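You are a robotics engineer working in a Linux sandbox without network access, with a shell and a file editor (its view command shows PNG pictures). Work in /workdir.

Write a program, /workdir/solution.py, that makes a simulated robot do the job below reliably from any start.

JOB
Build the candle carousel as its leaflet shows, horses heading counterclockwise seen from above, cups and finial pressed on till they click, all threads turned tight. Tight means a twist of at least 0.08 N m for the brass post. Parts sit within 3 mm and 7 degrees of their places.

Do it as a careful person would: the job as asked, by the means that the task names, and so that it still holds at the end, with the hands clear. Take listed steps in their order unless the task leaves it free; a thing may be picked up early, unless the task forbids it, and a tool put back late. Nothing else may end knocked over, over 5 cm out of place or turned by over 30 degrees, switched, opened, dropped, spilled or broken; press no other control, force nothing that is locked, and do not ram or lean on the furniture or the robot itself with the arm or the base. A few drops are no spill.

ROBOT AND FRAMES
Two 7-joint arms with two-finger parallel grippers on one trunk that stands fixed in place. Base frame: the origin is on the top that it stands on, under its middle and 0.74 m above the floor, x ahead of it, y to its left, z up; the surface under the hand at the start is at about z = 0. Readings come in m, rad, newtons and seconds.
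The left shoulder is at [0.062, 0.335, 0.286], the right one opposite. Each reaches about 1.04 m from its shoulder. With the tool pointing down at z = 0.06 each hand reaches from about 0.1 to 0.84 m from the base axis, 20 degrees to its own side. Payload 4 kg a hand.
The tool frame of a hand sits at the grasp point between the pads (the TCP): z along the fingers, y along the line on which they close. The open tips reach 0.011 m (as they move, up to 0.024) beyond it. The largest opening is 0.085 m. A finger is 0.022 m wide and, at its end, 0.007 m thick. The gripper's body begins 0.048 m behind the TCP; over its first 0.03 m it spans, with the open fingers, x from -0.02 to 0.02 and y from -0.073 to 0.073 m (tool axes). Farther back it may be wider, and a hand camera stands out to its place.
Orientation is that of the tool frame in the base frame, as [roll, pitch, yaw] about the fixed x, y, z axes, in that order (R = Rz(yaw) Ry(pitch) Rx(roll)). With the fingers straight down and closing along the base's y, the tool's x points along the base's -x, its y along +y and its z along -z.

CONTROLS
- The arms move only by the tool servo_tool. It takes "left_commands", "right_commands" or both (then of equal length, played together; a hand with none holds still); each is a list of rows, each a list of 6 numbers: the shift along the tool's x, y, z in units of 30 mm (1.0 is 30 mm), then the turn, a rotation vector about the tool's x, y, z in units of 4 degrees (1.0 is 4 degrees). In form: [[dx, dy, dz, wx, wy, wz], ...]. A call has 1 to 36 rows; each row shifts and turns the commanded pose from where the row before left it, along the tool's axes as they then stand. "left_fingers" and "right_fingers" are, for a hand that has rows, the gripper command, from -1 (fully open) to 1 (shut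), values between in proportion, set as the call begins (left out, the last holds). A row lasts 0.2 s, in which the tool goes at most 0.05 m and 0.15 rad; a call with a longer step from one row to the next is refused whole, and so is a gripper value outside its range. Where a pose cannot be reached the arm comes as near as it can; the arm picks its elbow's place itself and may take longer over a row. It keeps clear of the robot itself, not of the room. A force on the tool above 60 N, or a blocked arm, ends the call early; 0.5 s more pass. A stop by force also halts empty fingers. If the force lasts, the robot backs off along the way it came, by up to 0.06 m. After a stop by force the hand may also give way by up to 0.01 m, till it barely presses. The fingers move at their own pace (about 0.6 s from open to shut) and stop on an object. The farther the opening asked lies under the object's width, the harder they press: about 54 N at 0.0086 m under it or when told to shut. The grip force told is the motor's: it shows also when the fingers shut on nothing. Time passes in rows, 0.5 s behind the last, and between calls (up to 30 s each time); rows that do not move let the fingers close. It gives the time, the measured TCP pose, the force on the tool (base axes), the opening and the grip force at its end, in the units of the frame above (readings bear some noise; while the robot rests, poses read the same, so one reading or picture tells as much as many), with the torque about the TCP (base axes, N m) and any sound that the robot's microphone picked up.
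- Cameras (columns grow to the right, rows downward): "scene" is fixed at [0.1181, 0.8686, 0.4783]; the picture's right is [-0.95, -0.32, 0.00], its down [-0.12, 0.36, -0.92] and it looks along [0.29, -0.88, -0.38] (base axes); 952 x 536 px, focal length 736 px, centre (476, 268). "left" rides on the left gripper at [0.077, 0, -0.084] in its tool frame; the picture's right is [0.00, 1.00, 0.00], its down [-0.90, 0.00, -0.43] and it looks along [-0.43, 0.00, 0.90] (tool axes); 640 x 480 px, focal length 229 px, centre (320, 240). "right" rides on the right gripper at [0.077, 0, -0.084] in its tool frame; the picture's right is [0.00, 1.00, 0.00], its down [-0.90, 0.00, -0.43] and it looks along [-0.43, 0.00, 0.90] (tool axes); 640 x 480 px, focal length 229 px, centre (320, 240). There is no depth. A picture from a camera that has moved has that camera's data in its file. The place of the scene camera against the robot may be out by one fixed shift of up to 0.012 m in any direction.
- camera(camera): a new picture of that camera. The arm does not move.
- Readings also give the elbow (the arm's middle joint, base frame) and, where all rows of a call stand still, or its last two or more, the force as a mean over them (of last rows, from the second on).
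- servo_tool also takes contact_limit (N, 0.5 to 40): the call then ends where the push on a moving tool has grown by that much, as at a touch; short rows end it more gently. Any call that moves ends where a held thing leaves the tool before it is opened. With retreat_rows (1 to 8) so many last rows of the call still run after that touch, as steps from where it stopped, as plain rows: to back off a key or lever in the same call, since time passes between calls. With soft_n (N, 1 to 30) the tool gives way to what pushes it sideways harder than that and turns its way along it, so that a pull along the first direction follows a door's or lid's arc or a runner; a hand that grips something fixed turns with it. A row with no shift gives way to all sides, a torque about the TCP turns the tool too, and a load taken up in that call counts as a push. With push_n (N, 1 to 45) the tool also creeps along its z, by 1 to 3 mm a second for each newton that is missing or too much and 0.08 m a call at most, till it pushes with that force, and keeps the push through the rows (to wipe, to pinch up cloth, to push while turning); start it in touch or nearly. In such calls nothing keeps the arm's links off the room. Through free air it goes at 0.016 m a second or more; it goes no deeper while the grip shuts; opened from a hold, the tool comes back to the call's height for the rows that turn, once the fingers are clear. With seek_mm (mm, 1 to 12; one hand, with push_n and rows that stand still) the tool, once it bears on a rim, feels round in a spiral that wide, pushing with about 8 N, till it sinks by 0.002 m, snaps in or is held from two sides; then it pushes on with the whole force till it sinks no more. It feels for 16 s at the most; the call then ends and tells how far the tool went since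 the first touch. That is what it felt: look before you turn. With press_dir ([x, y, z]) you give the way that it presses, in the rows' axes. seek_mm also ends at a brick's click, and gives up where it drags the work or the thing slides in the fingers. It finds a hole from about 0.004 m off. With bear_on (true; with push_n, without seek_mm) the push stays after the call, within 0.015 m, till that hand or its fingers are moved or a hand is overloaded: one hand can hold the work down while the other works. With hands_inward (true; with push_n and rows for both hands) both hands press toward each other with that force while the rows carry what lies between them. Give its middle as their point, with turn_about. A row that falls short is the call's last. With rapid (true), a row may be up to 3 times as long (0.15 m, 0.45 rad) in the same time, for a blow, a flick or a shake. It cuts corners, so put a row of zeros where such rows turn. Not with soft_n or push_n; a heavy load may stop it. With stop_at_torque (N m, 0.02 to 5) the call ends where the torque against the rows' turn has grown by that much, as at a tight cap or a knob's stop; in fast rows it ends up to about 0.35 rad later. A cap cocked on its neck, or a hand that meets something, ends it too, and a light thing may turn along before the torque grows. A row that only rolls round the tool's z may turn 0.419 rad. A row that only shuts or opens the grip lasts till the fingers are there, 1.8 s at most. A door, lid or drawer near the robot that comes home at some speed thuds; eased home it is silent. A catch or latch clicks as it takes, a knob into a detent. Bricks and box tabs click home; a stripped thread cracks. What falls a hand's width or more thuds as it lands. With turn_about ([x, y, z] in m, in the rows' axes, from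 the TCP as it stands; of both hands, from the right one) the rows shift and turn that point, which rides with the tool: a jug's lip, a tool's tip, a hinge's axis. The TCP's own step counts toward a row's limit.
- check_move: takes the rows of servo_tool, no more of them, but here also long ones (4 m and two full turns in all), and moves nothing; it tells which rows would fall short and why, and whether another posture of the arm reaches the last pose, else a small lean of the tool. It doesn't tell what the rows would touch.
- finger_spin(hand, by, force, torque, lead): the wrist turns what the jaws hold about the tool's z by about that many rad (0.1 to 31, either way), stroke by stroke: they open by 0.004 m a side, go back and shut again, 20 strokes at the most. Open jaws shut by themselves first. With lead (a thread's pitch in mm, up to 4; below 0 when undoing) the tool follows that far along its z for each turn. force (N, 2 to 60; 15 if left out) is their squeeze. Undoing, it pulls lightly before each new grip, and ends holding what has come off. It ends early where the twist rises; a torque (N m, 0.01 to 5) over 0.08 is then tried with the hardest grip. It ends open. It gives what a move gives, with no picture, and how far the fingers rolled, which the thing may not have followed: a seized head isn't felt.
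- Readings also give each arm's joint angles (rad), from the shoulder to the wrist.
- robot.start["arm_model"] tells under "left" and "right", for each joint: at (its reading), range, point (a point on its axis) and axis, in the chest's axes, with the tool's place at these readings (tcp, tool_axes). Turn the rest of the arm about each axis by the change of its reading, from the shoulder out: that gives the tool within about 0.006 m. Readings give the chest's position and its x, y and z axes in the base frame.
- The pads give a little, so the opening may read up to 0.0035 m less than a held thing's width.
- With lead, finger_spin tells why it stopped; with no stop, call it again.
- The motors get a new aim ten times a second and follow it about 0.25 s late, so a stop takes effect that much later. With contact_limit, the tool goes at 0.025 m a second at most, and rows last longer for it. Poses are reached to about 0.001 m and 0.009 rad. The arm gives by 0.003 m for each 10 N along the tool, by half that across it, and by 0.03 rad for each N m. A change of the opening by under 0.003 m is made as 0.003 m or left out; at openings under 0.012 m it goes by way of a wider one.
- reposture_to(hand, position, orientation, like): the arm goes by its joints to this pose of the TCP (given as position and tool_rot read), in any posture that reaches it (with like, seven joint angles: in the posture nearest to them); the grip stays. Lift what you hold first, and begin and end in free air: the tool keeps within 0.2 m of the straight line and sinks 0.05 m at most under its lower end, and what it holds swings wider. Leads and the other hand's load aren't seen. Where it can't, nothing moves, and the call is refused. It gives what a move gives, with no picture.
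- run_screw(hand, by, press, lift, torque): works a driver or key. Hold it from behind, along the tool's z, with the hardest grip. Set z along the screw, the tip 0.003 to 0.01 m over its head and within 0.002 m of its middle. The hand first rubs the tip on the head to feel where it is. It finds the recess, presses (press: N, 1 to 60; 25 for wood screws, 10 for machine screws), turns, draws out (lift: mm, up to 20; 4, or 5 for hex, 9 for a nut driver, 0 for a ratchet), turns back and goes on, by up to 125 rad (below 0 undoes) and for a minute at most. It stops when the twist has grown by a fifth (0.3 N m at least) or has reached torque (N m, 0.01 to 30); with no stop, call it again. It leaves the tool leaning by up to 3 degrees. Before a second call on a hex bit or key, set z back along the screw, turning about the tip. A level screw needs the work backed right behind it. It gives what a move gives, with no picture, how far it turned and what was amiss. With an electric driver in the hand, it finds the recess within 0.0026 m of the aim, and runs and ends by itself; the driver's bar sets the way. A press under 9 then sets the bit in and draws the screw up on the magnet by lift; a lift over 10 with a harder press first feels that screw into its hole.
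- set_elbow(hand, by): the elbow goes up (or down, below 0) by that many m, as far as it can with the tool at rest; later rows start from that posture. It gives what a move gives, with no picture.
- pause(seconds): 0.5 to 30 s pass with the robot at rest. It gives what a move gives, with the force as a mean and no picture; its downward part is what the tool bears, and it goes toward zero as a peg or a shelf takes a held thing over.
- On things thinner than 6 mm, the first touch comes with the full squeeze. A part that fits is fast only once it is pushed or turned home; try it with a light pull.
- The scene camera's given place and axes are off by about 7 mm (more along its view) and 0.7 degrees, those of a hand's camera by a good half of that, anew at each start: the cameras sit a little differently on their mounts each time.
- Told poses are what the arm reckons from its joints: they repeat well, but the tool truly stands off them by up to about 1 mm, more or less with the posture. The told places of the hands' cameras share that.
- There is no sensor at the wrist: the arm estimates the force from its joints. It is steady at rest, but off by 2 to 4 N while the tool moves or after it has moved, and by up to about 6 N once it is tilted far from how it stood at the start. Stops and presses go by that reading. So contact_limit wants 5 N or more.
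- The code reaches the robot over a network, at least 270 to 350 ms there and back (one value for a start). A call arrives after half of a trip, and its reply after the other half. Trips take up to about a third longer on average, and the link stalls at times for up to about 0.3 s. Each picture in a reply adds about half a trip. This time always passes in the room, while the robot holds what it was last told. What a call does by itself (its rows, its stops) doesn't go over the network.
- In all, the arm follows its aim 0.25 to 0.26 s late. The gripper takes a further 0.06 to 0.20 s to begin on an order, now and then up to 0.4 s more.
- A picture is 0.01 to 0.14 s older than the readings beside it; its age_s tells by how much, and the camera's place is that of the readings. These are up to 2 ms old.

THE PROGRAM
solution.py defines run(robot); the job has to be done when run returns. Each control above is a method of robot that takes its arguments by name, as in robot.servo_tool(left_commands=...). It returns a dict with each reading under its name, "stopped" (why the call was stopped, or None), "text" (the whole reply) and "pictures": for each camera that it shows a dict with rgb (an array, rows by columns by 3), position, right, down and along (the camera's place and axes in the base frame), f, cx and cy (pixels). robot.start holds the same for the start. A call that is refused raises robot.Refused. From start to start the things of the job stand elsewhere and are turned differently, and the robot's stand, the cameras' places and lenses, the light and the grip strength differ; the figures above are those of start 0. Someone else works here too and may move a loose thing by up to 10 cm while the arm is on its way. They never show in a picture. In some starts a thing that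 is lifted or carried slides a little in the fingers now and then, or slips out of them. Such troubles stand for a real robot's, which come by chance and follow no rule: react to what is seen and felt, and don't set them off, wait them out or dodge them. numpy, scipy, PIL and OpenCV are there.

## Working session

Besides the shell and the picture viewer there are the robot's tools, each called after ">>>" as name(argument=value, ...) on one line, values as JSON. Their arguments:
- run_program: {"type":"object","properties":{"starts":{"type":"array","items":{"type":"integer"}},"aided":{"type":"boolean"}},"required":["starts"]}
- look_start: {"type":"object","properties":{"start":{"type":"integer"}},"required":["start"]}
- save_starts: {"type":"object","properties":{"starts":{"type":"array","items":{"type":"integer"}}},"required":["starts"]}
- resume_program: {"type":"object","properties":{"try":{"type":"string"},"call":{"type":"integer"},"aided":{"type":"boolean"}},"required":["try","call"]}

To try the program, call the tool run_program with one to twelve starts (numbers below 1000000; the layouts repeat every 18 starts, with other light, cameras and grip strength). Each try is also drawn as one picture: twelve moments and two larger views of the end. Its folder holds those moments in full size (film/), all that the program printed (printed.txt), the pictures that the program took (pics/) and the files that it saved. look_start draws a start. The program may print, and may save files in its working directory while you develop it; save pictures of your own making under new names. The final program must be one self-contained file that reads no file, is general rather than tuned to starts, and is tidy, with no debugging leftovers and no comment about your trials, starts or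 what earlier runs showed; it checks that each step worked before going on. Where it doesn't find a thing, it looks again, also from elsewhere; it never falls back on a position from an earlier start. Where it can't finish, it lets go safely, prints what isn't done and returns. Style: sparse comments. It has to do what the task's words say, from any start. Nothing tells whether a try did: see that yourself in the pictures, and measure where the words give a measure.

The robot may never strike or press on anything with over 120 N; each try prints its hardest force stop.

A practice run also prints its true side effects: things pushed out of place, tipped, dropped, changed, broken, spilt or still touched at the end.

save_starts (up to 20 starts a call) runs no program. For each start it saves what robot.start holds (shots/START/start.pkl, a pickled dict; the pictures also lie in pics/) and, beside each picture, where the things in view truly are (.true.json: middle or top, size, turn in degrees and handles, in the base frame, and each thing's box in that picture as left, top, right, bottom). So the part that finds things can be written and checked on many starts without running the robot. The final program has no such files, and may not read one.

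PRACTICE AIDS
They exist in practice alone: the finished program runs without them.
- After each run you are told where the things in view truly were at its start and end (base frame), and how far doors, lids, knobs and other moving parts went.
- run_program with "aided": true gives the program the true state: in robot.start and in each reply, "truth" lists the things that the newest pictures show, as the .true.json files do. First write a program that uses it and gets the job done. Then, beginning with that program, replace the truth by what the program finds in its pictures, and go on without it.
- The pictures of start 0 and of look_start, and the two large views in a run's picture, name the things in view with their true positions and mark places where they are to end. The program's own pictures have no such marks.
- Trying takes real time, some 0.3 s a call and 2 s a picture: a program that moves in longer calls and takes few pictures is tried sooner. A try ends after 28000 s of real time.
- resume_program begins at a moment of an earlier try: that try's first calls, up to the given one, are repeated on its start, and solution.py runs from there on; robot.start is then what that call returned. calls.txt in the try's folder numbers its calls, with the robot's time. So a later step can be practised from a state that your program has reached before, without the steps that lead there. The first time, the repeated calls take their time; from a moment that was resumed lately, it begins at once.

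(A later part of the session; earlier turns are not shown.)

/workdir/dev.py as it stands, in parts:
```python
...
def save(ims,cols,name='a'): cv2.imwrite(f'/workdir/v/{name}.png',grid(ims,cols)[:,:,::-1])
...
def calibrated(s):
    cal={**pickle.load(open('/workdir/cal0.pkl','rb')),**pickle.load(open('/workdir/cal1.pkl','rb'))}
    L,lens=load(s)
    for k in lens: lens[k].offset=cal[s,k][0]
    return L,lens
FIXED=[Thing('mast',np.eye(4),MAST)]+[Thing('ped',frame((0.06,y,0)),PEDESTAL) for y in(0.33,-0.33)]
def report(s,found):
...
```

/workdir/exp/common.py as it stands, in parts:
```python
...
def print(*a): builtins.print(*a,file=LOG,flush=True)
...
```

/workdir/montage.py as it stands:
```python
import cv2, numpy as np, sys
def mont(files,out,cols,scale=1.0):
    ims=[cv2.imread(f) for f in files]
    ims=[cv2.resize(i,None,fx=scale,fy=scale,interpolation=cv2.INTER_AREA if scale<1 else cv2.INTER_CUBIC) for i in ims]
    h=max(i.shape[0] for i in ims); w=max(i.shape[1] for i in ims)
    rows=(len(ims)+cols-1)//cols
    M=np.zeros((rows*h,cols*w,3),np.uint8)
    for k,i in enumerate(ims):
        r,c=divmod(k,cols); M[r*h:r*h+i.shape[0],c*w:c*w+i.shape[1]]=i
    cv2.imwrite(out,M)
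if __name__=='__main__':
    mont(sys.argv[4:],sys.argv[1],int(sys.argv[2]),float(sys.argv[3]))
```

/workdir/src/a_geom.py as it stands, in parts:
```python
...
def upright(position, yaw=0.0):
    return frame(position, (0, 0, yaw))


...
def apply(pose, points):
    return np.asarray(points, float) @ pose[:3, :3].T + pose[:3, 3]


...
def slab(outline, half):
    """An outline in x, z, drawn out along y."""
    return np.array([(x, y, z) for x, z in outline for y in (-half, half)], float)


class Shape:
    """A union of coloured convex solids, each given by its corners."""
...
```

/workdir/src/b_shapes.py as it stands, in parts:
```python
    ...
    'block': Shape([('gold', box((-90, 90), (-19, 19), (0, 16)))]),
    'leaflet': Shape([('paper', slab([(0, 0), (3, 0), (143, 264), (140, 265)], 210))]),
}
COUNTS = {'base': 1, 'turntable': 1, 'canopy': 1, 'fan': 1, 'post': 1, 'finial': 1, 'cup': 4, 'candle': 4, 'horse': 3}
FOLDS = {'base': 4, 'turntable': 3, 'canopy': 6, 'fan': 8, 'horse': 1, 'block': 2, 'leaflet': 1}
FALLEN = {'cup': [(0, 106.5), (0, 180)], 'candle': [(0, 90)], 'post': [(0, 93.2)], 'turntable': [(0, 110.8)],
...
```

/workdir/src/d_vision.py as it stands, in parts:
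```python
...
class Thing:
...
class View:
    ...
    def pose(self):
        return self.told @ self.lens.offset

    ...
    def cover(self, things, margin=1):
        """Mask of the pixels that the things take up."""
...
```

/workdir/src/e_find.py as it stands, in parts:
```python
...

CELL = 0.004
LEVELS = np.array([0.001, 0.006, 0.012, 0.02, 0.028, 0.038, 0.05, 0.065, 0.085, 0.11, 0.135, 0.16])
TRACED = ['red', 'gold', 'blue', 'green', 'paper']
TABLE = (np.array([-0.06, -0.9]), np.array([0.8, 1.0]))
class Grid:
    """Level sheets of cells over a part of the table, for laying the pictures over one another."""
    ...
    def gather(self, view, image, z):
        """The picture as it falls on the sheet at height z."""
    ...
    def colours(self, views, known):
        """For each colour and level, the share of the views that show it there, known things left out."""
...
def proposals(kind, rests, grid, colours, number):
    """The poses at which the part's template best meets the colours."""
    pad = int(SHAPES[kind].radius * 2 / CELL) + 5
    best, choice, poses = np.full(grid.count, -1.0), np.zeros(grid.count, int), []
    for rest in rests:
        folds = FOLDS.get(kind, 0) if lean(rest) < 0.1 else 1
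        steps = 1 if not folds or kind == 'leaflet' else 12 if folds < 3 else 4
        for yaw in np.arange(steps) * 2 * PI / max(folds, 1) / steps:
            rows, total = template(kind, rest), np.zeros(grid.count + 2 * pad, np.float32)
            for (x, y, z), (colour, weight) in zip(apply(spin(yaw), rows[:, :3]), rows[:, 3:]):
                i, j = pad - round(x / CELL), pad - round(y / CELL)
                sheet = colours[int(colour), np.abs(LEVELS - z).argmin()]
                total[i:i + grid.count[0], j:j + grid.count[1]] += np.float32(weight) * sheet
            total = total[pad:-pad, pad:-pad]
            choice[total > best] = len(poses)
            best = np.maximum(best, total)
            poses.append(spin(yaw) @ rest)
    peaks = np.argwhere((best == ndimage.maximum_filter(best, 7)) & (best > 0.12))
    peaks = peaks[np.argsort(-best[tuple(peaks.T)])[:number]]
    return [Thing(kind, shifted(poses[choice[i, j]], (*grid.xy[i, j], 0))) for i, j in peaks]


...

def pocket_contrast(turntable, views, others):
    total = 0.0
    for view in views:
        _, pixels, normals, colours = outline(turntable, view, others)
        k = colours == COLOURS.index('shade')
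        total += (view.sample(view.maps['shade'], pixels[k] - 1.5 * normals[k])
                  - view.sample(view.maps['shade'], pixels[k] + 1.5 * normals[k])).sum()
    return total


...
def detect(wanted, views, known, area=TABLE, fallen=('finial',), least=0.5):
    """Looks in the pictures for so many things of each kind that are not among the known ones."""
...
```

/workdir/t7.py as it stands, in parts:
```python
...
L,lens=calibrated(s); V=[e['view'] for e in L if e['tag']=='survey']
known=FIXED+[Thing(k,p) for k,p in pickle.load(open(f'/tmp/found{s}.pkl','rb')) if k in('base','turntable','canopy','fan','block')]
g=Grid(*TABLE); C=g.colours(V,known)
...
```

View /workdir/v/a.png

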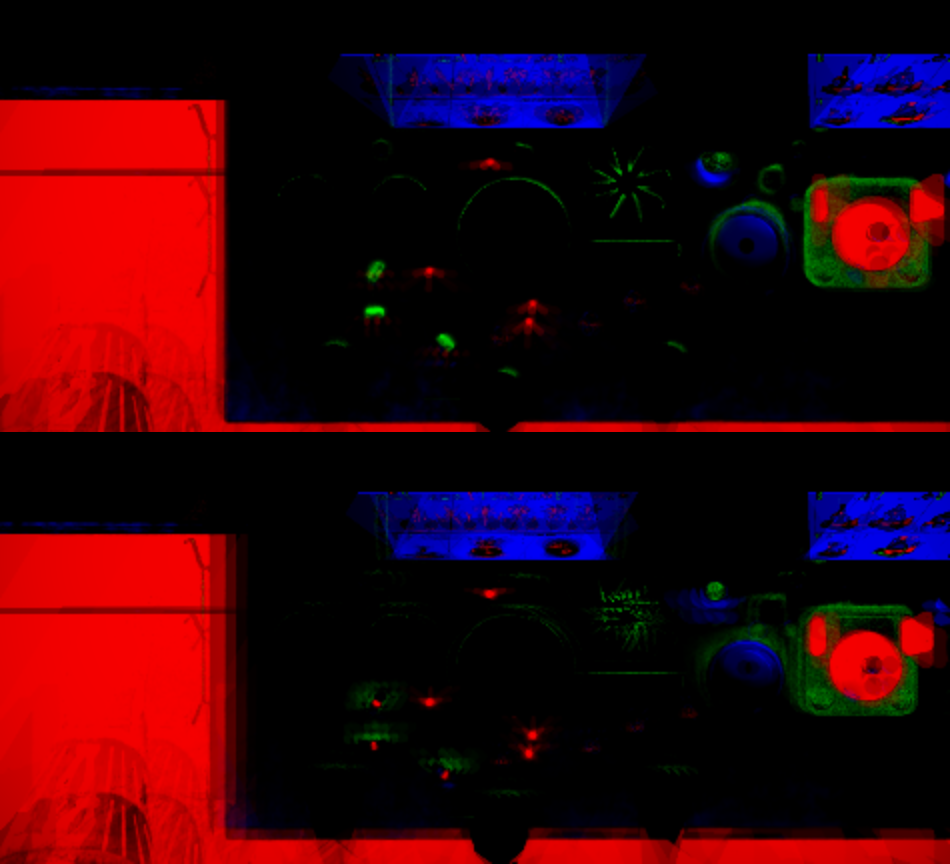

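```bash
cd /workdir && python3 - <<'E'
s=open('src/b_shapes.py').read()
s=s.replace("""    'leaflet': Shape([('paper', slab([(0, 0), (3, 0), (143, 264), (140, 265)], 210))]),
""","").replace(", 'leaflet': 1}","}")
open('src/b_shapes.py','w').write(s)
s=open('src/e_find.py').read()
s=s.replace("1 if not folds or kind == 'leaflet' else","1 if not folds else")
s+='''

def find_leaflets(views):
    """Boards that lean back from a wide white edge on the table."""
    grid, boards = Grid(*TABLE), []
    paper = grid.colours(views, [])[TRACED.index('paper'), 0] > 0.55
    patches, count = ndimage.label(ndimage.binary_opening(ndimage.binary_closing(paper, iterations=2)))
    for patch in (patches == k + 1 for k in range(count)):
        columns = np.flatnonzero(patch.any(0))
        front = grid.xy[patch.argmax(0)[columns], columns]
        front = front[np.abs(front[:, 0] - np.median(front[:, 0])) < 0.015]
        if patch.sum() * CELL ** 2 > 0.005 and np.median(front[:, 0]) > 0.45 and len(front) > 20:
            slope, x = np.polyfit(front[:, 1] - front[:, 1].mean(), front[:, 0], 1)
            shape = Shape([('paper', slab([(0, 0), (195, 0), (LEAN_BACK, 267)], np.ptp(front[:, 1]) * 500 + 5))])
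            boards.append(Thing('leaflet', upright((x, front[:, 1].mean(), 0), -slope), shape))
    return boards


def bare_table(view):
    """Mask of the wide, smooth, grey stretches in a picture."""
    light = cv2.GaussianBlur(view.maps['shade'], (0, 0), 1.0)
    steep = np.hypot(cv2.Sobel(light, -1, 1, 0), cv2.Sobel(light, -1, 0, 1)) / 8 > 0.022
    smooth = ~ndimage.binary_closing(steep, iterations=2) & (view.maps['plain'] > 0.3) & (light > -0.45)
    patches, _ = ndimage.label(ndimage.binary_opening(smooth, iterations=2))
    sizes = np.bincount(patches.ravel())
    return ndimage.binary_dilation((sizes > 9000)[patches] & (patches > 0), iterations=2)


def find_clutter(views, known):
    """Points on whatever else stands on the table: all room that no picture shows to be empty."""
    grid = Grid(*TABLE)
    levels = np.arange(0.004, 0.16, 0.012)
    bare, seen = np.zeros((2, len(levels), *grid.count), np.float32)
    for view in views:
        free = ~view.cover(known + [view.hand], 5)
        image = np.dstack([bare_table(view) & free, free]).astype(np.float32)
        for level, z in enumerate(levels):
            sheet = grid.gather(view, image, z)
            bare[level] += sheet[..., 0]
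            seen[level] += sheet[..., 1]
    solid = (bare < 0.2 * seen + 0.1) & (seen > 1.5)
    solid[0] = ndimage.binary_opening(solid[0], iterations=2)
    solid = np.logical_and.accumulate(solid, axis=0)
    crust = solid & ~ndimage.binary_erosion(solid)
    crust[:, 1::2] = crust[:, :, 1::2] = False
    level, i, j = np.nonzero(crust)
    return np.c_[grid.xy[i, j], levels[level]]
'''
s=s.replace("CELL = 0.004","CELL = 0.004\nLEAN_BACK = 140")
open('src/e_find.py','w').write(s)
E
cat > t5.py <<'E'
from dev import *
ims=[]
for s in map(int,sys.argv[1:]):
    L,lens=calibrated(s); V=[e['view'] for e in L if e['tag']=='survey']
    t0=time.time(); found=find_leaflets(V)
    print([(np.round(t.pose[:2,3],3),round(t.shape.high[1]*2,2)) for t in found])
    for wanted in ({k:1 for k in('base','turntable','canopy','fan','block')},{k:COUNTS[k] for k in('post','finial','cup','candle','horse')}):
        found+=detect(wanted,V,FIXED+found,least=0.35)
    P=find_clutter(V,FIXED+found)
    print('t %.1f'%(time.time()-t0),len(P),end=' '); report(s,[t for t in found if t.kind not in('leaflet','block')])
    pickle.dump([(t.kind,t.pose,t.shape.high[1]) for t in found],open(f'/tmp/found{s}.pkl','wb')); np.save(f'/tmp/clutter{s}.npy',P)
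    im=np.zeros((300,640,3),np.uint8); uv=lambda p:np.round(np.c_[(1.0-p[:,1])*330,(0.82-p[:,0])*330]).astype(int)
    for (u,v),z in sorted(zip(uv(P).tolist(),P[:,2]),key=lambda a:a[1]): cv2.circle(im,(u,v),2,(int(60+z*1200),int(60+z*600),60),-1)
    for t in FIXED[1:]+found:
        for c in t.shape.corners: cv2.polylines(im,[cv2.convexHull(uv(apply(t.pose,c)))],True,(0,255,255))
    cv2.putText(im,str(s),(300,20),0,0.6,(255,255,255)); cv2.imwrite(f'/tmp/map{s}.png',im[:,:,::-1])
E
export OMP_NUM_THREADS=1 OPENBLAS_NUM_THREADS=1; python3 t5.py 0 1 2 3 4 5 6 7 8 > /tmp/a & python3 t5.py 9 10 11 12 13 14 15 16 17 > /tmp/b; wait; cat /tmp/a /tmp/b | grep -v '^\[' | sed 's/ | /|/g'; python3 montage.py v/a.png 3 1 /tmp/map{0,1,2,4,5,6,7,9,12,13,16,17}.png
```

```text
t 13.7 17343 0 bas 0.5/-0 q0.88|tur 1.1/0 q0.86|can 0.7 q0.76|fan 0.4 q0.74|pos 0.0 q0.85|cup 0.8 q0.84|cup 1.7 q0.82|cup 1.0 q0.82|?cup [ 0.235 -0.383] 0 q0.82|fin 0.3 q0.81|hor 1.5/-0 q0.77|can 0.5 q0.77|can 0.6 q0.76|hor 0.5/1 q0.75|can 0.5 q0.75|can 0.6 q0.73|hor 0.3/2 q0.65 MISSING []
t 13.1 12109 1 bas 0.4/0 q0.86|tur 1.2/0 q0.85|can 0.4 q0.77|fan 0.4 q0.72|cup 0.3 q0.83|cup 0.5 q0.83|fin 0.6 q0.83|cup 0.8 q0.82|pos 0.7 q0.82|cup 0.7 q0.78|can 0.2 q0.76|can 0.4 q0.75|can 0.3 q0.74|can 0.6 q0.73|hor 5.4/-179 q0.64|hor 1.0/0 q0.63|hor 0.8/-1 q0.55 MISSING []
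t 13.3 14050 2 tur 1.3/-0 q0.86|bas 0.8/-0 q0.84|can 0.7 q0.76|fan 1.1 q0.71|pos 1.3 q0.83|cup 1.0 q0.82|cup 1.6 q0.80|cup 0.4 q0.79|cup 0.3 q0.77|fin 1.3 q0.77|can 1.1 q0.76|can 1.4 q0.74|can 1.3 q0.74|hor 1.2/-0 q0.73|hor 1.6/1 q0.71|can 0.7 q0.71|hor 0.8/-1 q0.65 MISSING []
t 13.3 14768 3 bas 1.2/0 q0.86|tur 0.7/-0 q0.86|can 1.7 q0.78|fan 0.3 q0.72|cup 1.9 q0.83|pos 1.0 q0.82|?cup [ 0.207 -0.23 ] 0 q0.82|fin 1.5 q0.80|cup 0.9 q0.80|cup 1.4 q0.78|hor 2.2/0 q0.78|can 0.8 q0.75|can 0.3 q0.75|hor 0.9/2 q0.74|can 0.8 q0.74|can 0.3 q0.74|hor 2.7/11 q0.59 MISSING []
t 12.6 8400 4 bas 0.5/0 q0.85|tur 0.4/-0 q0.79|can 0.4 q0.76|fan 0.3 q0.70|pos 1.0 q0.84|cup 1.6 q0.83|cup 1.1 q0.81|cup 0.6 q0.80|cup 1.2 q0.79|fin 0.8 q0.78|can 0.3 q0.77|hor 1.5/-0 q0.76|can 0.8 q0.76|can 0.4 q0.75|hor 0.4/-1 q0.72|can 0.9 q0.71 MISSING [('carousel horse', [0.645, 0.704, 0.029])]
t 12.9 19945 5 bas 1.4/-0 q0.84|tur 1.4/0 q0.82|can 0.1 q0.77|fan 1.6 q0.71|fin 0.4 q0.81|pos 1.5 q0.80|cup 2.2 q0.80|can 2.2 q0.78|cup 0.5 q0.78|can 1.4 q0.76|can 0.5 q0.76|can 2.1 q0.75|cup 0.2 q0.74|cup 0.5 q0.74|hor 4.0/177 q0.70|hor 0.7/1 q0.69|hor 1.6/2 q0.64 MISSING []
t 12.9 15320 6 bas 0.8/0 q0.87|tur 0.9/0 q0.82|can 0.7 q0.76|fan 0.5 q0.70|pos 0.6 q0.85|cup 0.7 q0.83|cup 0.7 q0.83|hor 1.7/-1 q0.80|cup 1.4 q0.79|fin 0.4 q0.78|can 1.5 q0.78|cup 0.7 q0.77|can 1.3 q0.77|can 0.8 q0.76|can 0.4 q0.75|hor 0.2/-0 q0.71|hor 1.5/0 q0.62 MISSING []
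t 12.7 14548 7 bas 0.2/0 q0.86|tur 0.7/-0 q0.85|can 0.2 q0.77|fan 0.6 q0.70|cup 1.9 q0.84|pos 0.2 q0.83|cup 1.0 q0.83|fin 0.4 q0.83|?cup [ 0.115 -0.19 ] 0 q0.83|can 0.9 q0.78|can 0.9 q0.77|can 1.2 q0.76|cup 0.6 q0.75|hor 0.6/0 q0.74|hor 0.2/1 q0.72|can 0.7 q0.72|hor 4.1/-180 q0.61 MISSING []
t 12.7 14594 8 bas 1.6/-0 q0.87|tur 1.6/-0 q0.84|can 1.1 q0.79|fan 0.6 q0.71|pos 0.9 q0.84|cup 1.0 q0.80|can 1.1 q0.80|can 1.6 q0.80|hor 2.3/-1 q0.80|can 2.2 q0.80|fin 1.8 q0.79|cup 1.1 q0.79|cup 1.3 q0.78|can 0.8 q0.75|?cup [ 0.168 -0.223] 0 q0.75|hor 1.1/1 q0.66|hor 2.8/178 q0.47 MISSING []
t 13.1 17765 9 bas 1.1/0 q0.88|tur 0.4/-0 q0.85|can 0.5 q0.78|fan 1.6 q0.74|pos 0.4 q0.82|fin 0.8 q0.82|cup 2.1 q0.80|cup 1.1 q0.80|can 1.5 q0.78|hor 0.9/2 q0.78|cup 0.8 q0.77|can 1.3 q0.77|can 1.5 q0.77|can 1.2 q0.75|hor 0.3/0 q0.72|hor 1.3/0 q0.72|?cup [ 0.135 -0.244] 0 q0.72 MISSING []
t 13.6 14213 10 bas 0.8/0 q0.86|tur 1.2/-0 q0.84|can 0.7 q0.76|fan 0.3 q0.70|pos 1.3 q0.84|cup 0.6 q0.84|?cup [ 0.226 -0.199] 0 q0.84|hor 1.1/-0 q0.83|fin 1.5 q0.82|can 0.9 q0.82|cup 0.5 q0.81|can 0.8 q0.78|can 0.3 q0.78|can 0.8 q0.77|cup 0.6 q0.77|hor 0.2/6 q0.63|hor 3.1/179 q0.59 MISSING []
t 13.3 18668 11 bas 0.8/0 q0.86|tur 0.7/-0 q0.83|can 0.5 q0.78|fan 0.8 q0.74|pos 0.5 q0.84|fin 0.5 q0.79|cup 0.5 q0.78|can 0.7 q0.77|can 0.4 q0.77|can 1.1 q0.77|cup 0.6 q0.76|hor 0.6/-2 q0.75|cup 1.0 q0.75|can 1.0 q0.75|cup 1.3 q0.74|hor 4.7/179 q0.72|hor 1.4/-1 q0.68 MISSING []
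t 13.1 11200 12 tur 0.6/0 q0.87|bas 0.6/0 q0.84|can 0.5 q0.74|fan 0.3 q0.69|pos 0.8 q0.84|cup 1.5 q0.83|cup 0.9 q0.83|fin 0.8 q0.82|cup 0.7 q0.79|hor 0.4/-0 q0.79|cup 0.6 q0.78|can 1.2 q0.76|can 0.2 q0.74|can 0.9 q0.73|can 1.1 q0.73|hor 0.8/0 q0.68|hor 0.5/2 q0.63 MISSING []
t 13.1 16327 13 tur 0.8/-0 q0.84|bas 0.8/-0 q0.84|can 0.4 q0.76|fan 1.6 q0.69|pos 0.4 q0.83|can 1.3 q0.82|hor 0.3/1 q0.81|hor 0.8/-1 q0.81|fin 0.7 q0.80|can 1.5 q0.76|cup 1.6 q0.76|can 1.5 q0.76|cup 1.1 q0.75|cup 0.6 q0.75|can 0.9 q0.74|cup 2.9 q0.71|hor 1.3/-1 q0.67 MISSING []
t 12.8 16266 14 bas 0.9/-0 q0.86|tur 1.1/0 q0.81|can 0.7 q0.76|fan 1.1 q0.73|pos 0.4 q0.85|cup 0.5 q0.83|cup 0.9 q0.82|can 1.2 q0.81|cup 1.6 q0.81|fin 0.1 q0.76|cup 1.8 q0.76|can 0.9 q0.75|hor 2.0/-1 q0.73|hor 0.2/-1 q0.72|can 1.6 q0.71|can 1.1 q0.70|hor 1.8/-1 q0.65 MISSING []
t 13.0 16036 15 tur 0.8/0 q0.84|bas 1.3/0 q0.84|can 0.9 q0.73|fan 1.3 q0.73|hor 1.8/0 q0.82|cup 0.9 q0.82|cup 0.3 q0.82|cup 0.7 q0.80|cup 0.2 q0.80|pos 0.8 q0.80|hor 0.7/1 q0.78|fin 1.4 q0.75|can 0.9 q0.75|can 0.8 q0.73|can 1.0 q0.72|can 1.4 q0.72 MISSING [('carousel horse', [0.068, 0.146, 0.029])]
t 12.5 17212 16 bas 0.7/-0 q0.88|tur 0.5/-0 q0.85|can 0.7 q0.75|fan 1.3 q0.73|pos 1.0 q0.84|cup 0.8 q0.84|fin 1.0 q0.82|hor 0.1/-0 q0.82|cup 1.2 q0.81|can 1.4 q0.80|cup 0.9 q0.80|can 1.1 q0.78|can 1.0 q0.78|cup 0.9 q0.77|can 0.7 q0.77|hor 1.1/-0 q0.76|hor 0.2/0 q0.73 MISSING []
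t 12.2 14931 17 tur 0.7/-0 q0.88|bas 0.6/0 q0.87|can 0.8 q0.79|fan 1.1 q0.70|pos 0.4 q0.84|cup 0.9 q0.83|cup 1.4 q0.81|fin 0.3 q0.81|cup 1.9 q0.80|can 0.4 q0.79|can 0.6 q0.77|hor 0.2/-0 q0.76|hor 0.8/-0 q0.76|can 0.5 q0.76|cup 1.8 q0.75|can 0.8 q0.75|hor 1.2/-0 q0.73 MISSING []
```

View /workdir/v/a.png

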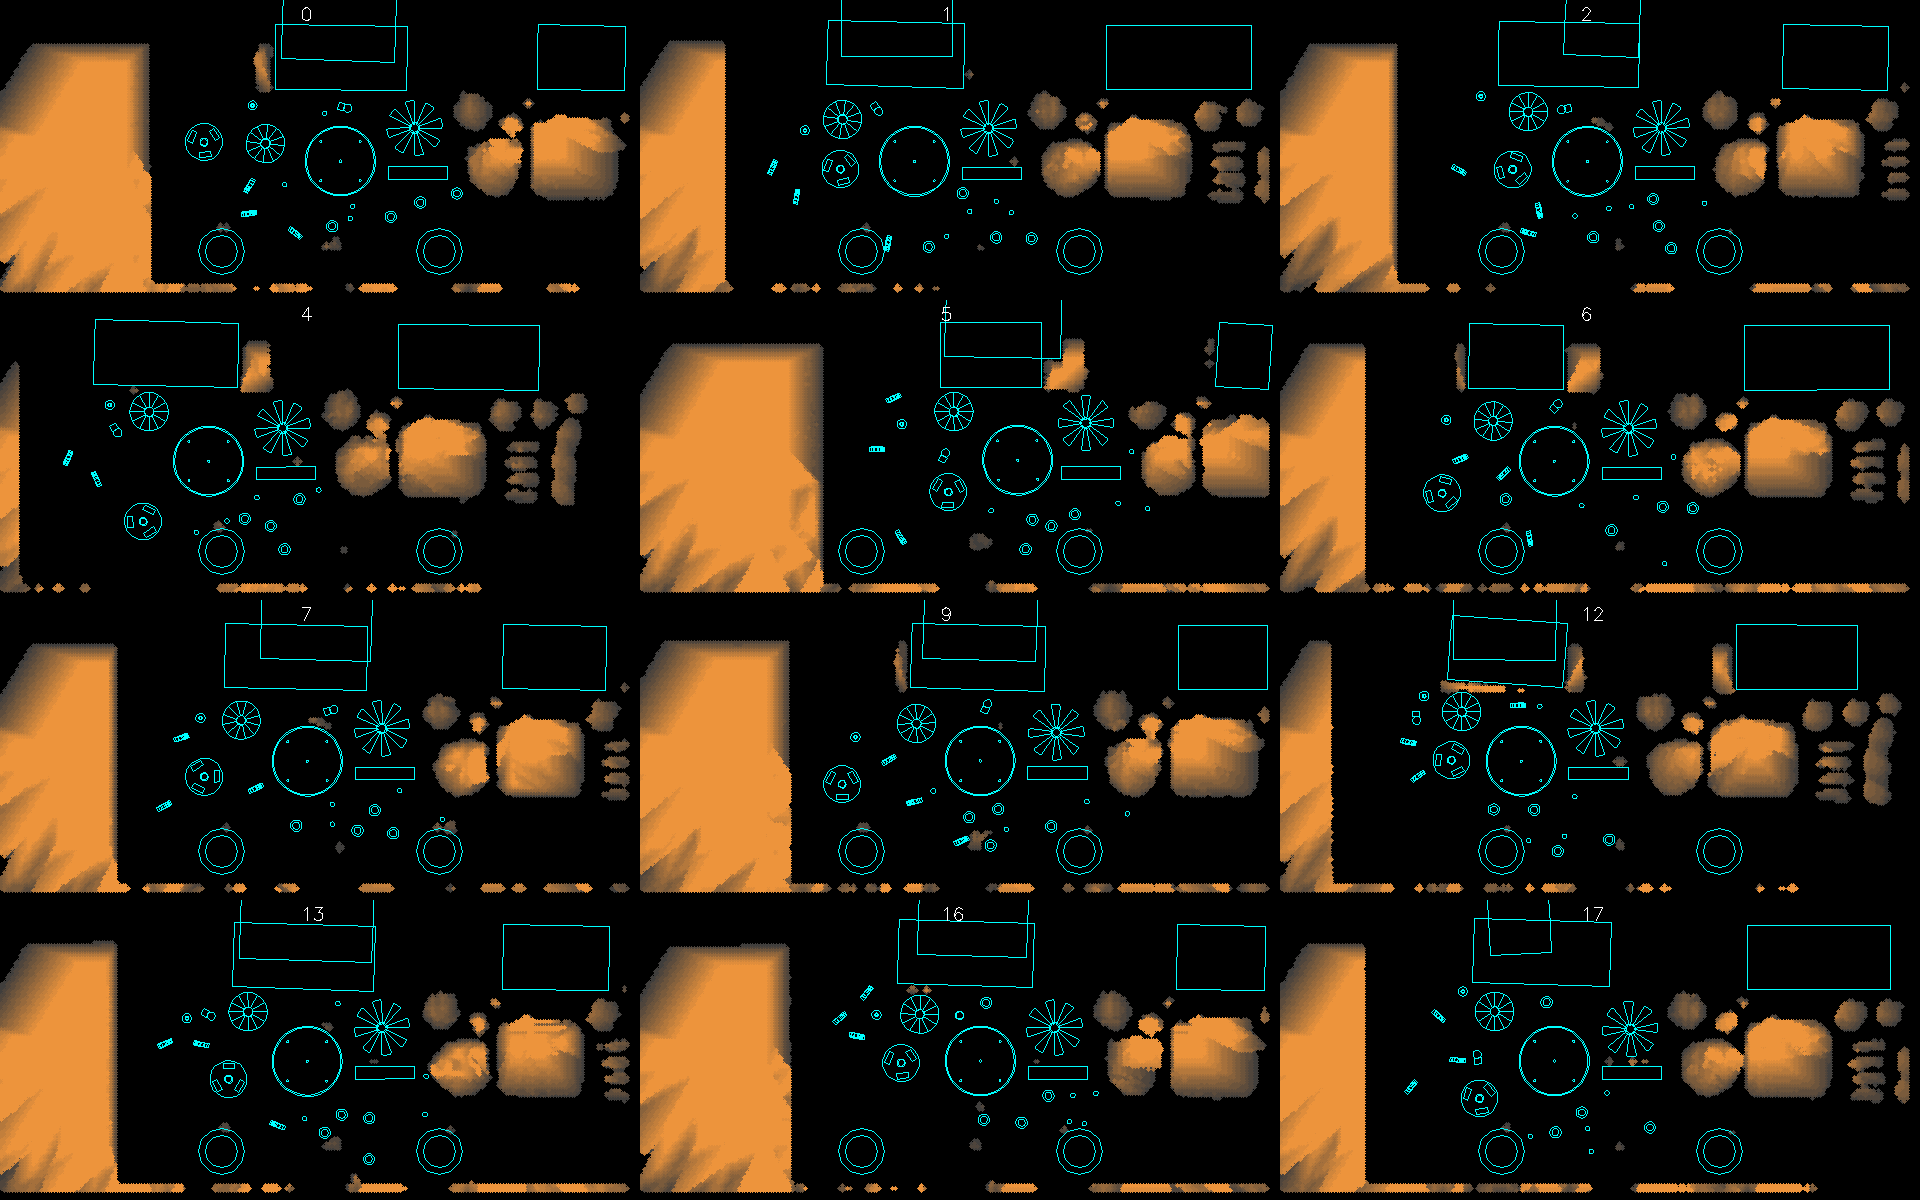

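```bash
cd /workdir && ls -la . src exp && cat build.sh
```

```text
.:
total 200
drwxr-xr-x  9 agent agent  4096 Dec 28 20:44 .
drwxr-xr-x 22 root  root   4096 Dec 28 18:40 ..
-rwxr-xr-x  1 agent agent   118 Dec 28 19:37 build.sh
-rw-r--r--  1 agent agent  6037 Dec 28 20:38 cal0.pkl
-rw-r--r--  1 agent agent  6037 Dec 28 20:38 cal1.pkl
-rw-r--r--  1 agent agent  1135 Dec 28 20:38 calall.py
-rw-r--r--  1 agent agent  3311 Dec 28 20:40 dev.py
-rw-r--r--  1 agent agent   647 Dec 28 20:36 dims.json
-rw-r--r--  1 agent agent  6157 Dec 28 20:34 dims.py
-rw-r--r--  1 agent agent  1850 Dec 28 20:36 dims2.py
drwxr-xr-x  2 agent agent  4096 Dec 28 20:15 exp
-rw-r--r--  1 agent agent  2145 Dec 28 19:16 lib0.py
-rw-r--r--  1 agent agent   589 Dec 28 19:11 montage.py
drwxr-xr-x  2 agent agent  4096 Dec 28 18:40 pics
drwxr-xr-x 31 agent agent  4096 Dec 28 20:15 runs
drwxr-xr-x 20 agent agent  4096 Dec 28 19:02 shots
-rw-r--r--  1 agent agent 28854 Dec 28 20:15 solution.py
drwxr-xr-x  2 agent agent  4096 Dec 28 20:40 src
drwxr-xr-x  3 agent agent  4096 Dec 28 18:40 start0
-rw-r--r--  1 agent agent   651 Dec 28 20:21 t1.py
-rw-r--r--  1 agent agent  1270 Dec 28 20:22 t2.py
-rw-r--r--  1 agent agent   533 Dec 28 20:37 t3.py
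-rw-r--r--  1 agent agent   802 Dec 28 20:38 t4.py
-rw-r--r--  1 agent agent  1224 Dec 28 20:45 t5.py
-rw-r--r--  1 agent agent   717 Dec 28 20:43 t6.py
-rw-r--r--  1 agent agent   709 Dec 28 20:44 t7.py
-rw-r--r--  1 agent agent 44766 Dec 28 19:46 truth.pkl
drwxr-xr-x  2 agent agent  4096 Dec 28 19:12 v

exp:
total 36
drwxr-xr-x 2 agent agent 4096 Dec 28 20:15 .
drwxr-xr-x 9 agent agent 4096 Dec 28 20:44 ..
-rw-r--r-- 1 agent agent 3413 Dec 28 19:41 collect.py
-rw-r--r-- 1 agent agent 3435 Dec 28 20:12 common.py
-rw-r--r-- 1 agent agent 1118 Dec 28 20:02 cups.py
-rw-r--r-- 1 agent agent 1031 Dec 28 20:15 horse.py
-rw-r--r-- 1 agent agent  970 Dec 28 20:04 post.py
-rw-r--r-- 1 agent agent  353 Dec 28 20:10 post2.py
-rw-r--r-- 1 agent agent  998 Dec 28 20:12 tt.py

src:
total 60
drwxr-xr-x 2 agent agent  4096 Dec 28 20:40 .
drwxr-xr-x 9 agent agent  4096 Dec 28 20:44 ..
-rw-r--r-- 1 agent agent  5318 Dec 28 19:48 a_geom.py
-rw-r--r-- 1 agent agent  5440 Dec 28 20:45 b_shapes.py
-rw-r--r-- 1 agent agent  5179 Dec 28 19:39 c_arm.py
-rw-r--r-- 1 agent agent 13085 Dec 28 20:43 d_vision.py
-rw-r--r-- 1 agent agent 10514 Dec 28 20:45 e_find.py
#!/bin/bash
cd /workdir
cat src/*.py "$@" > solution.py
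python3 -c "import ast;ast.parse(open('solution.py').read())"
```

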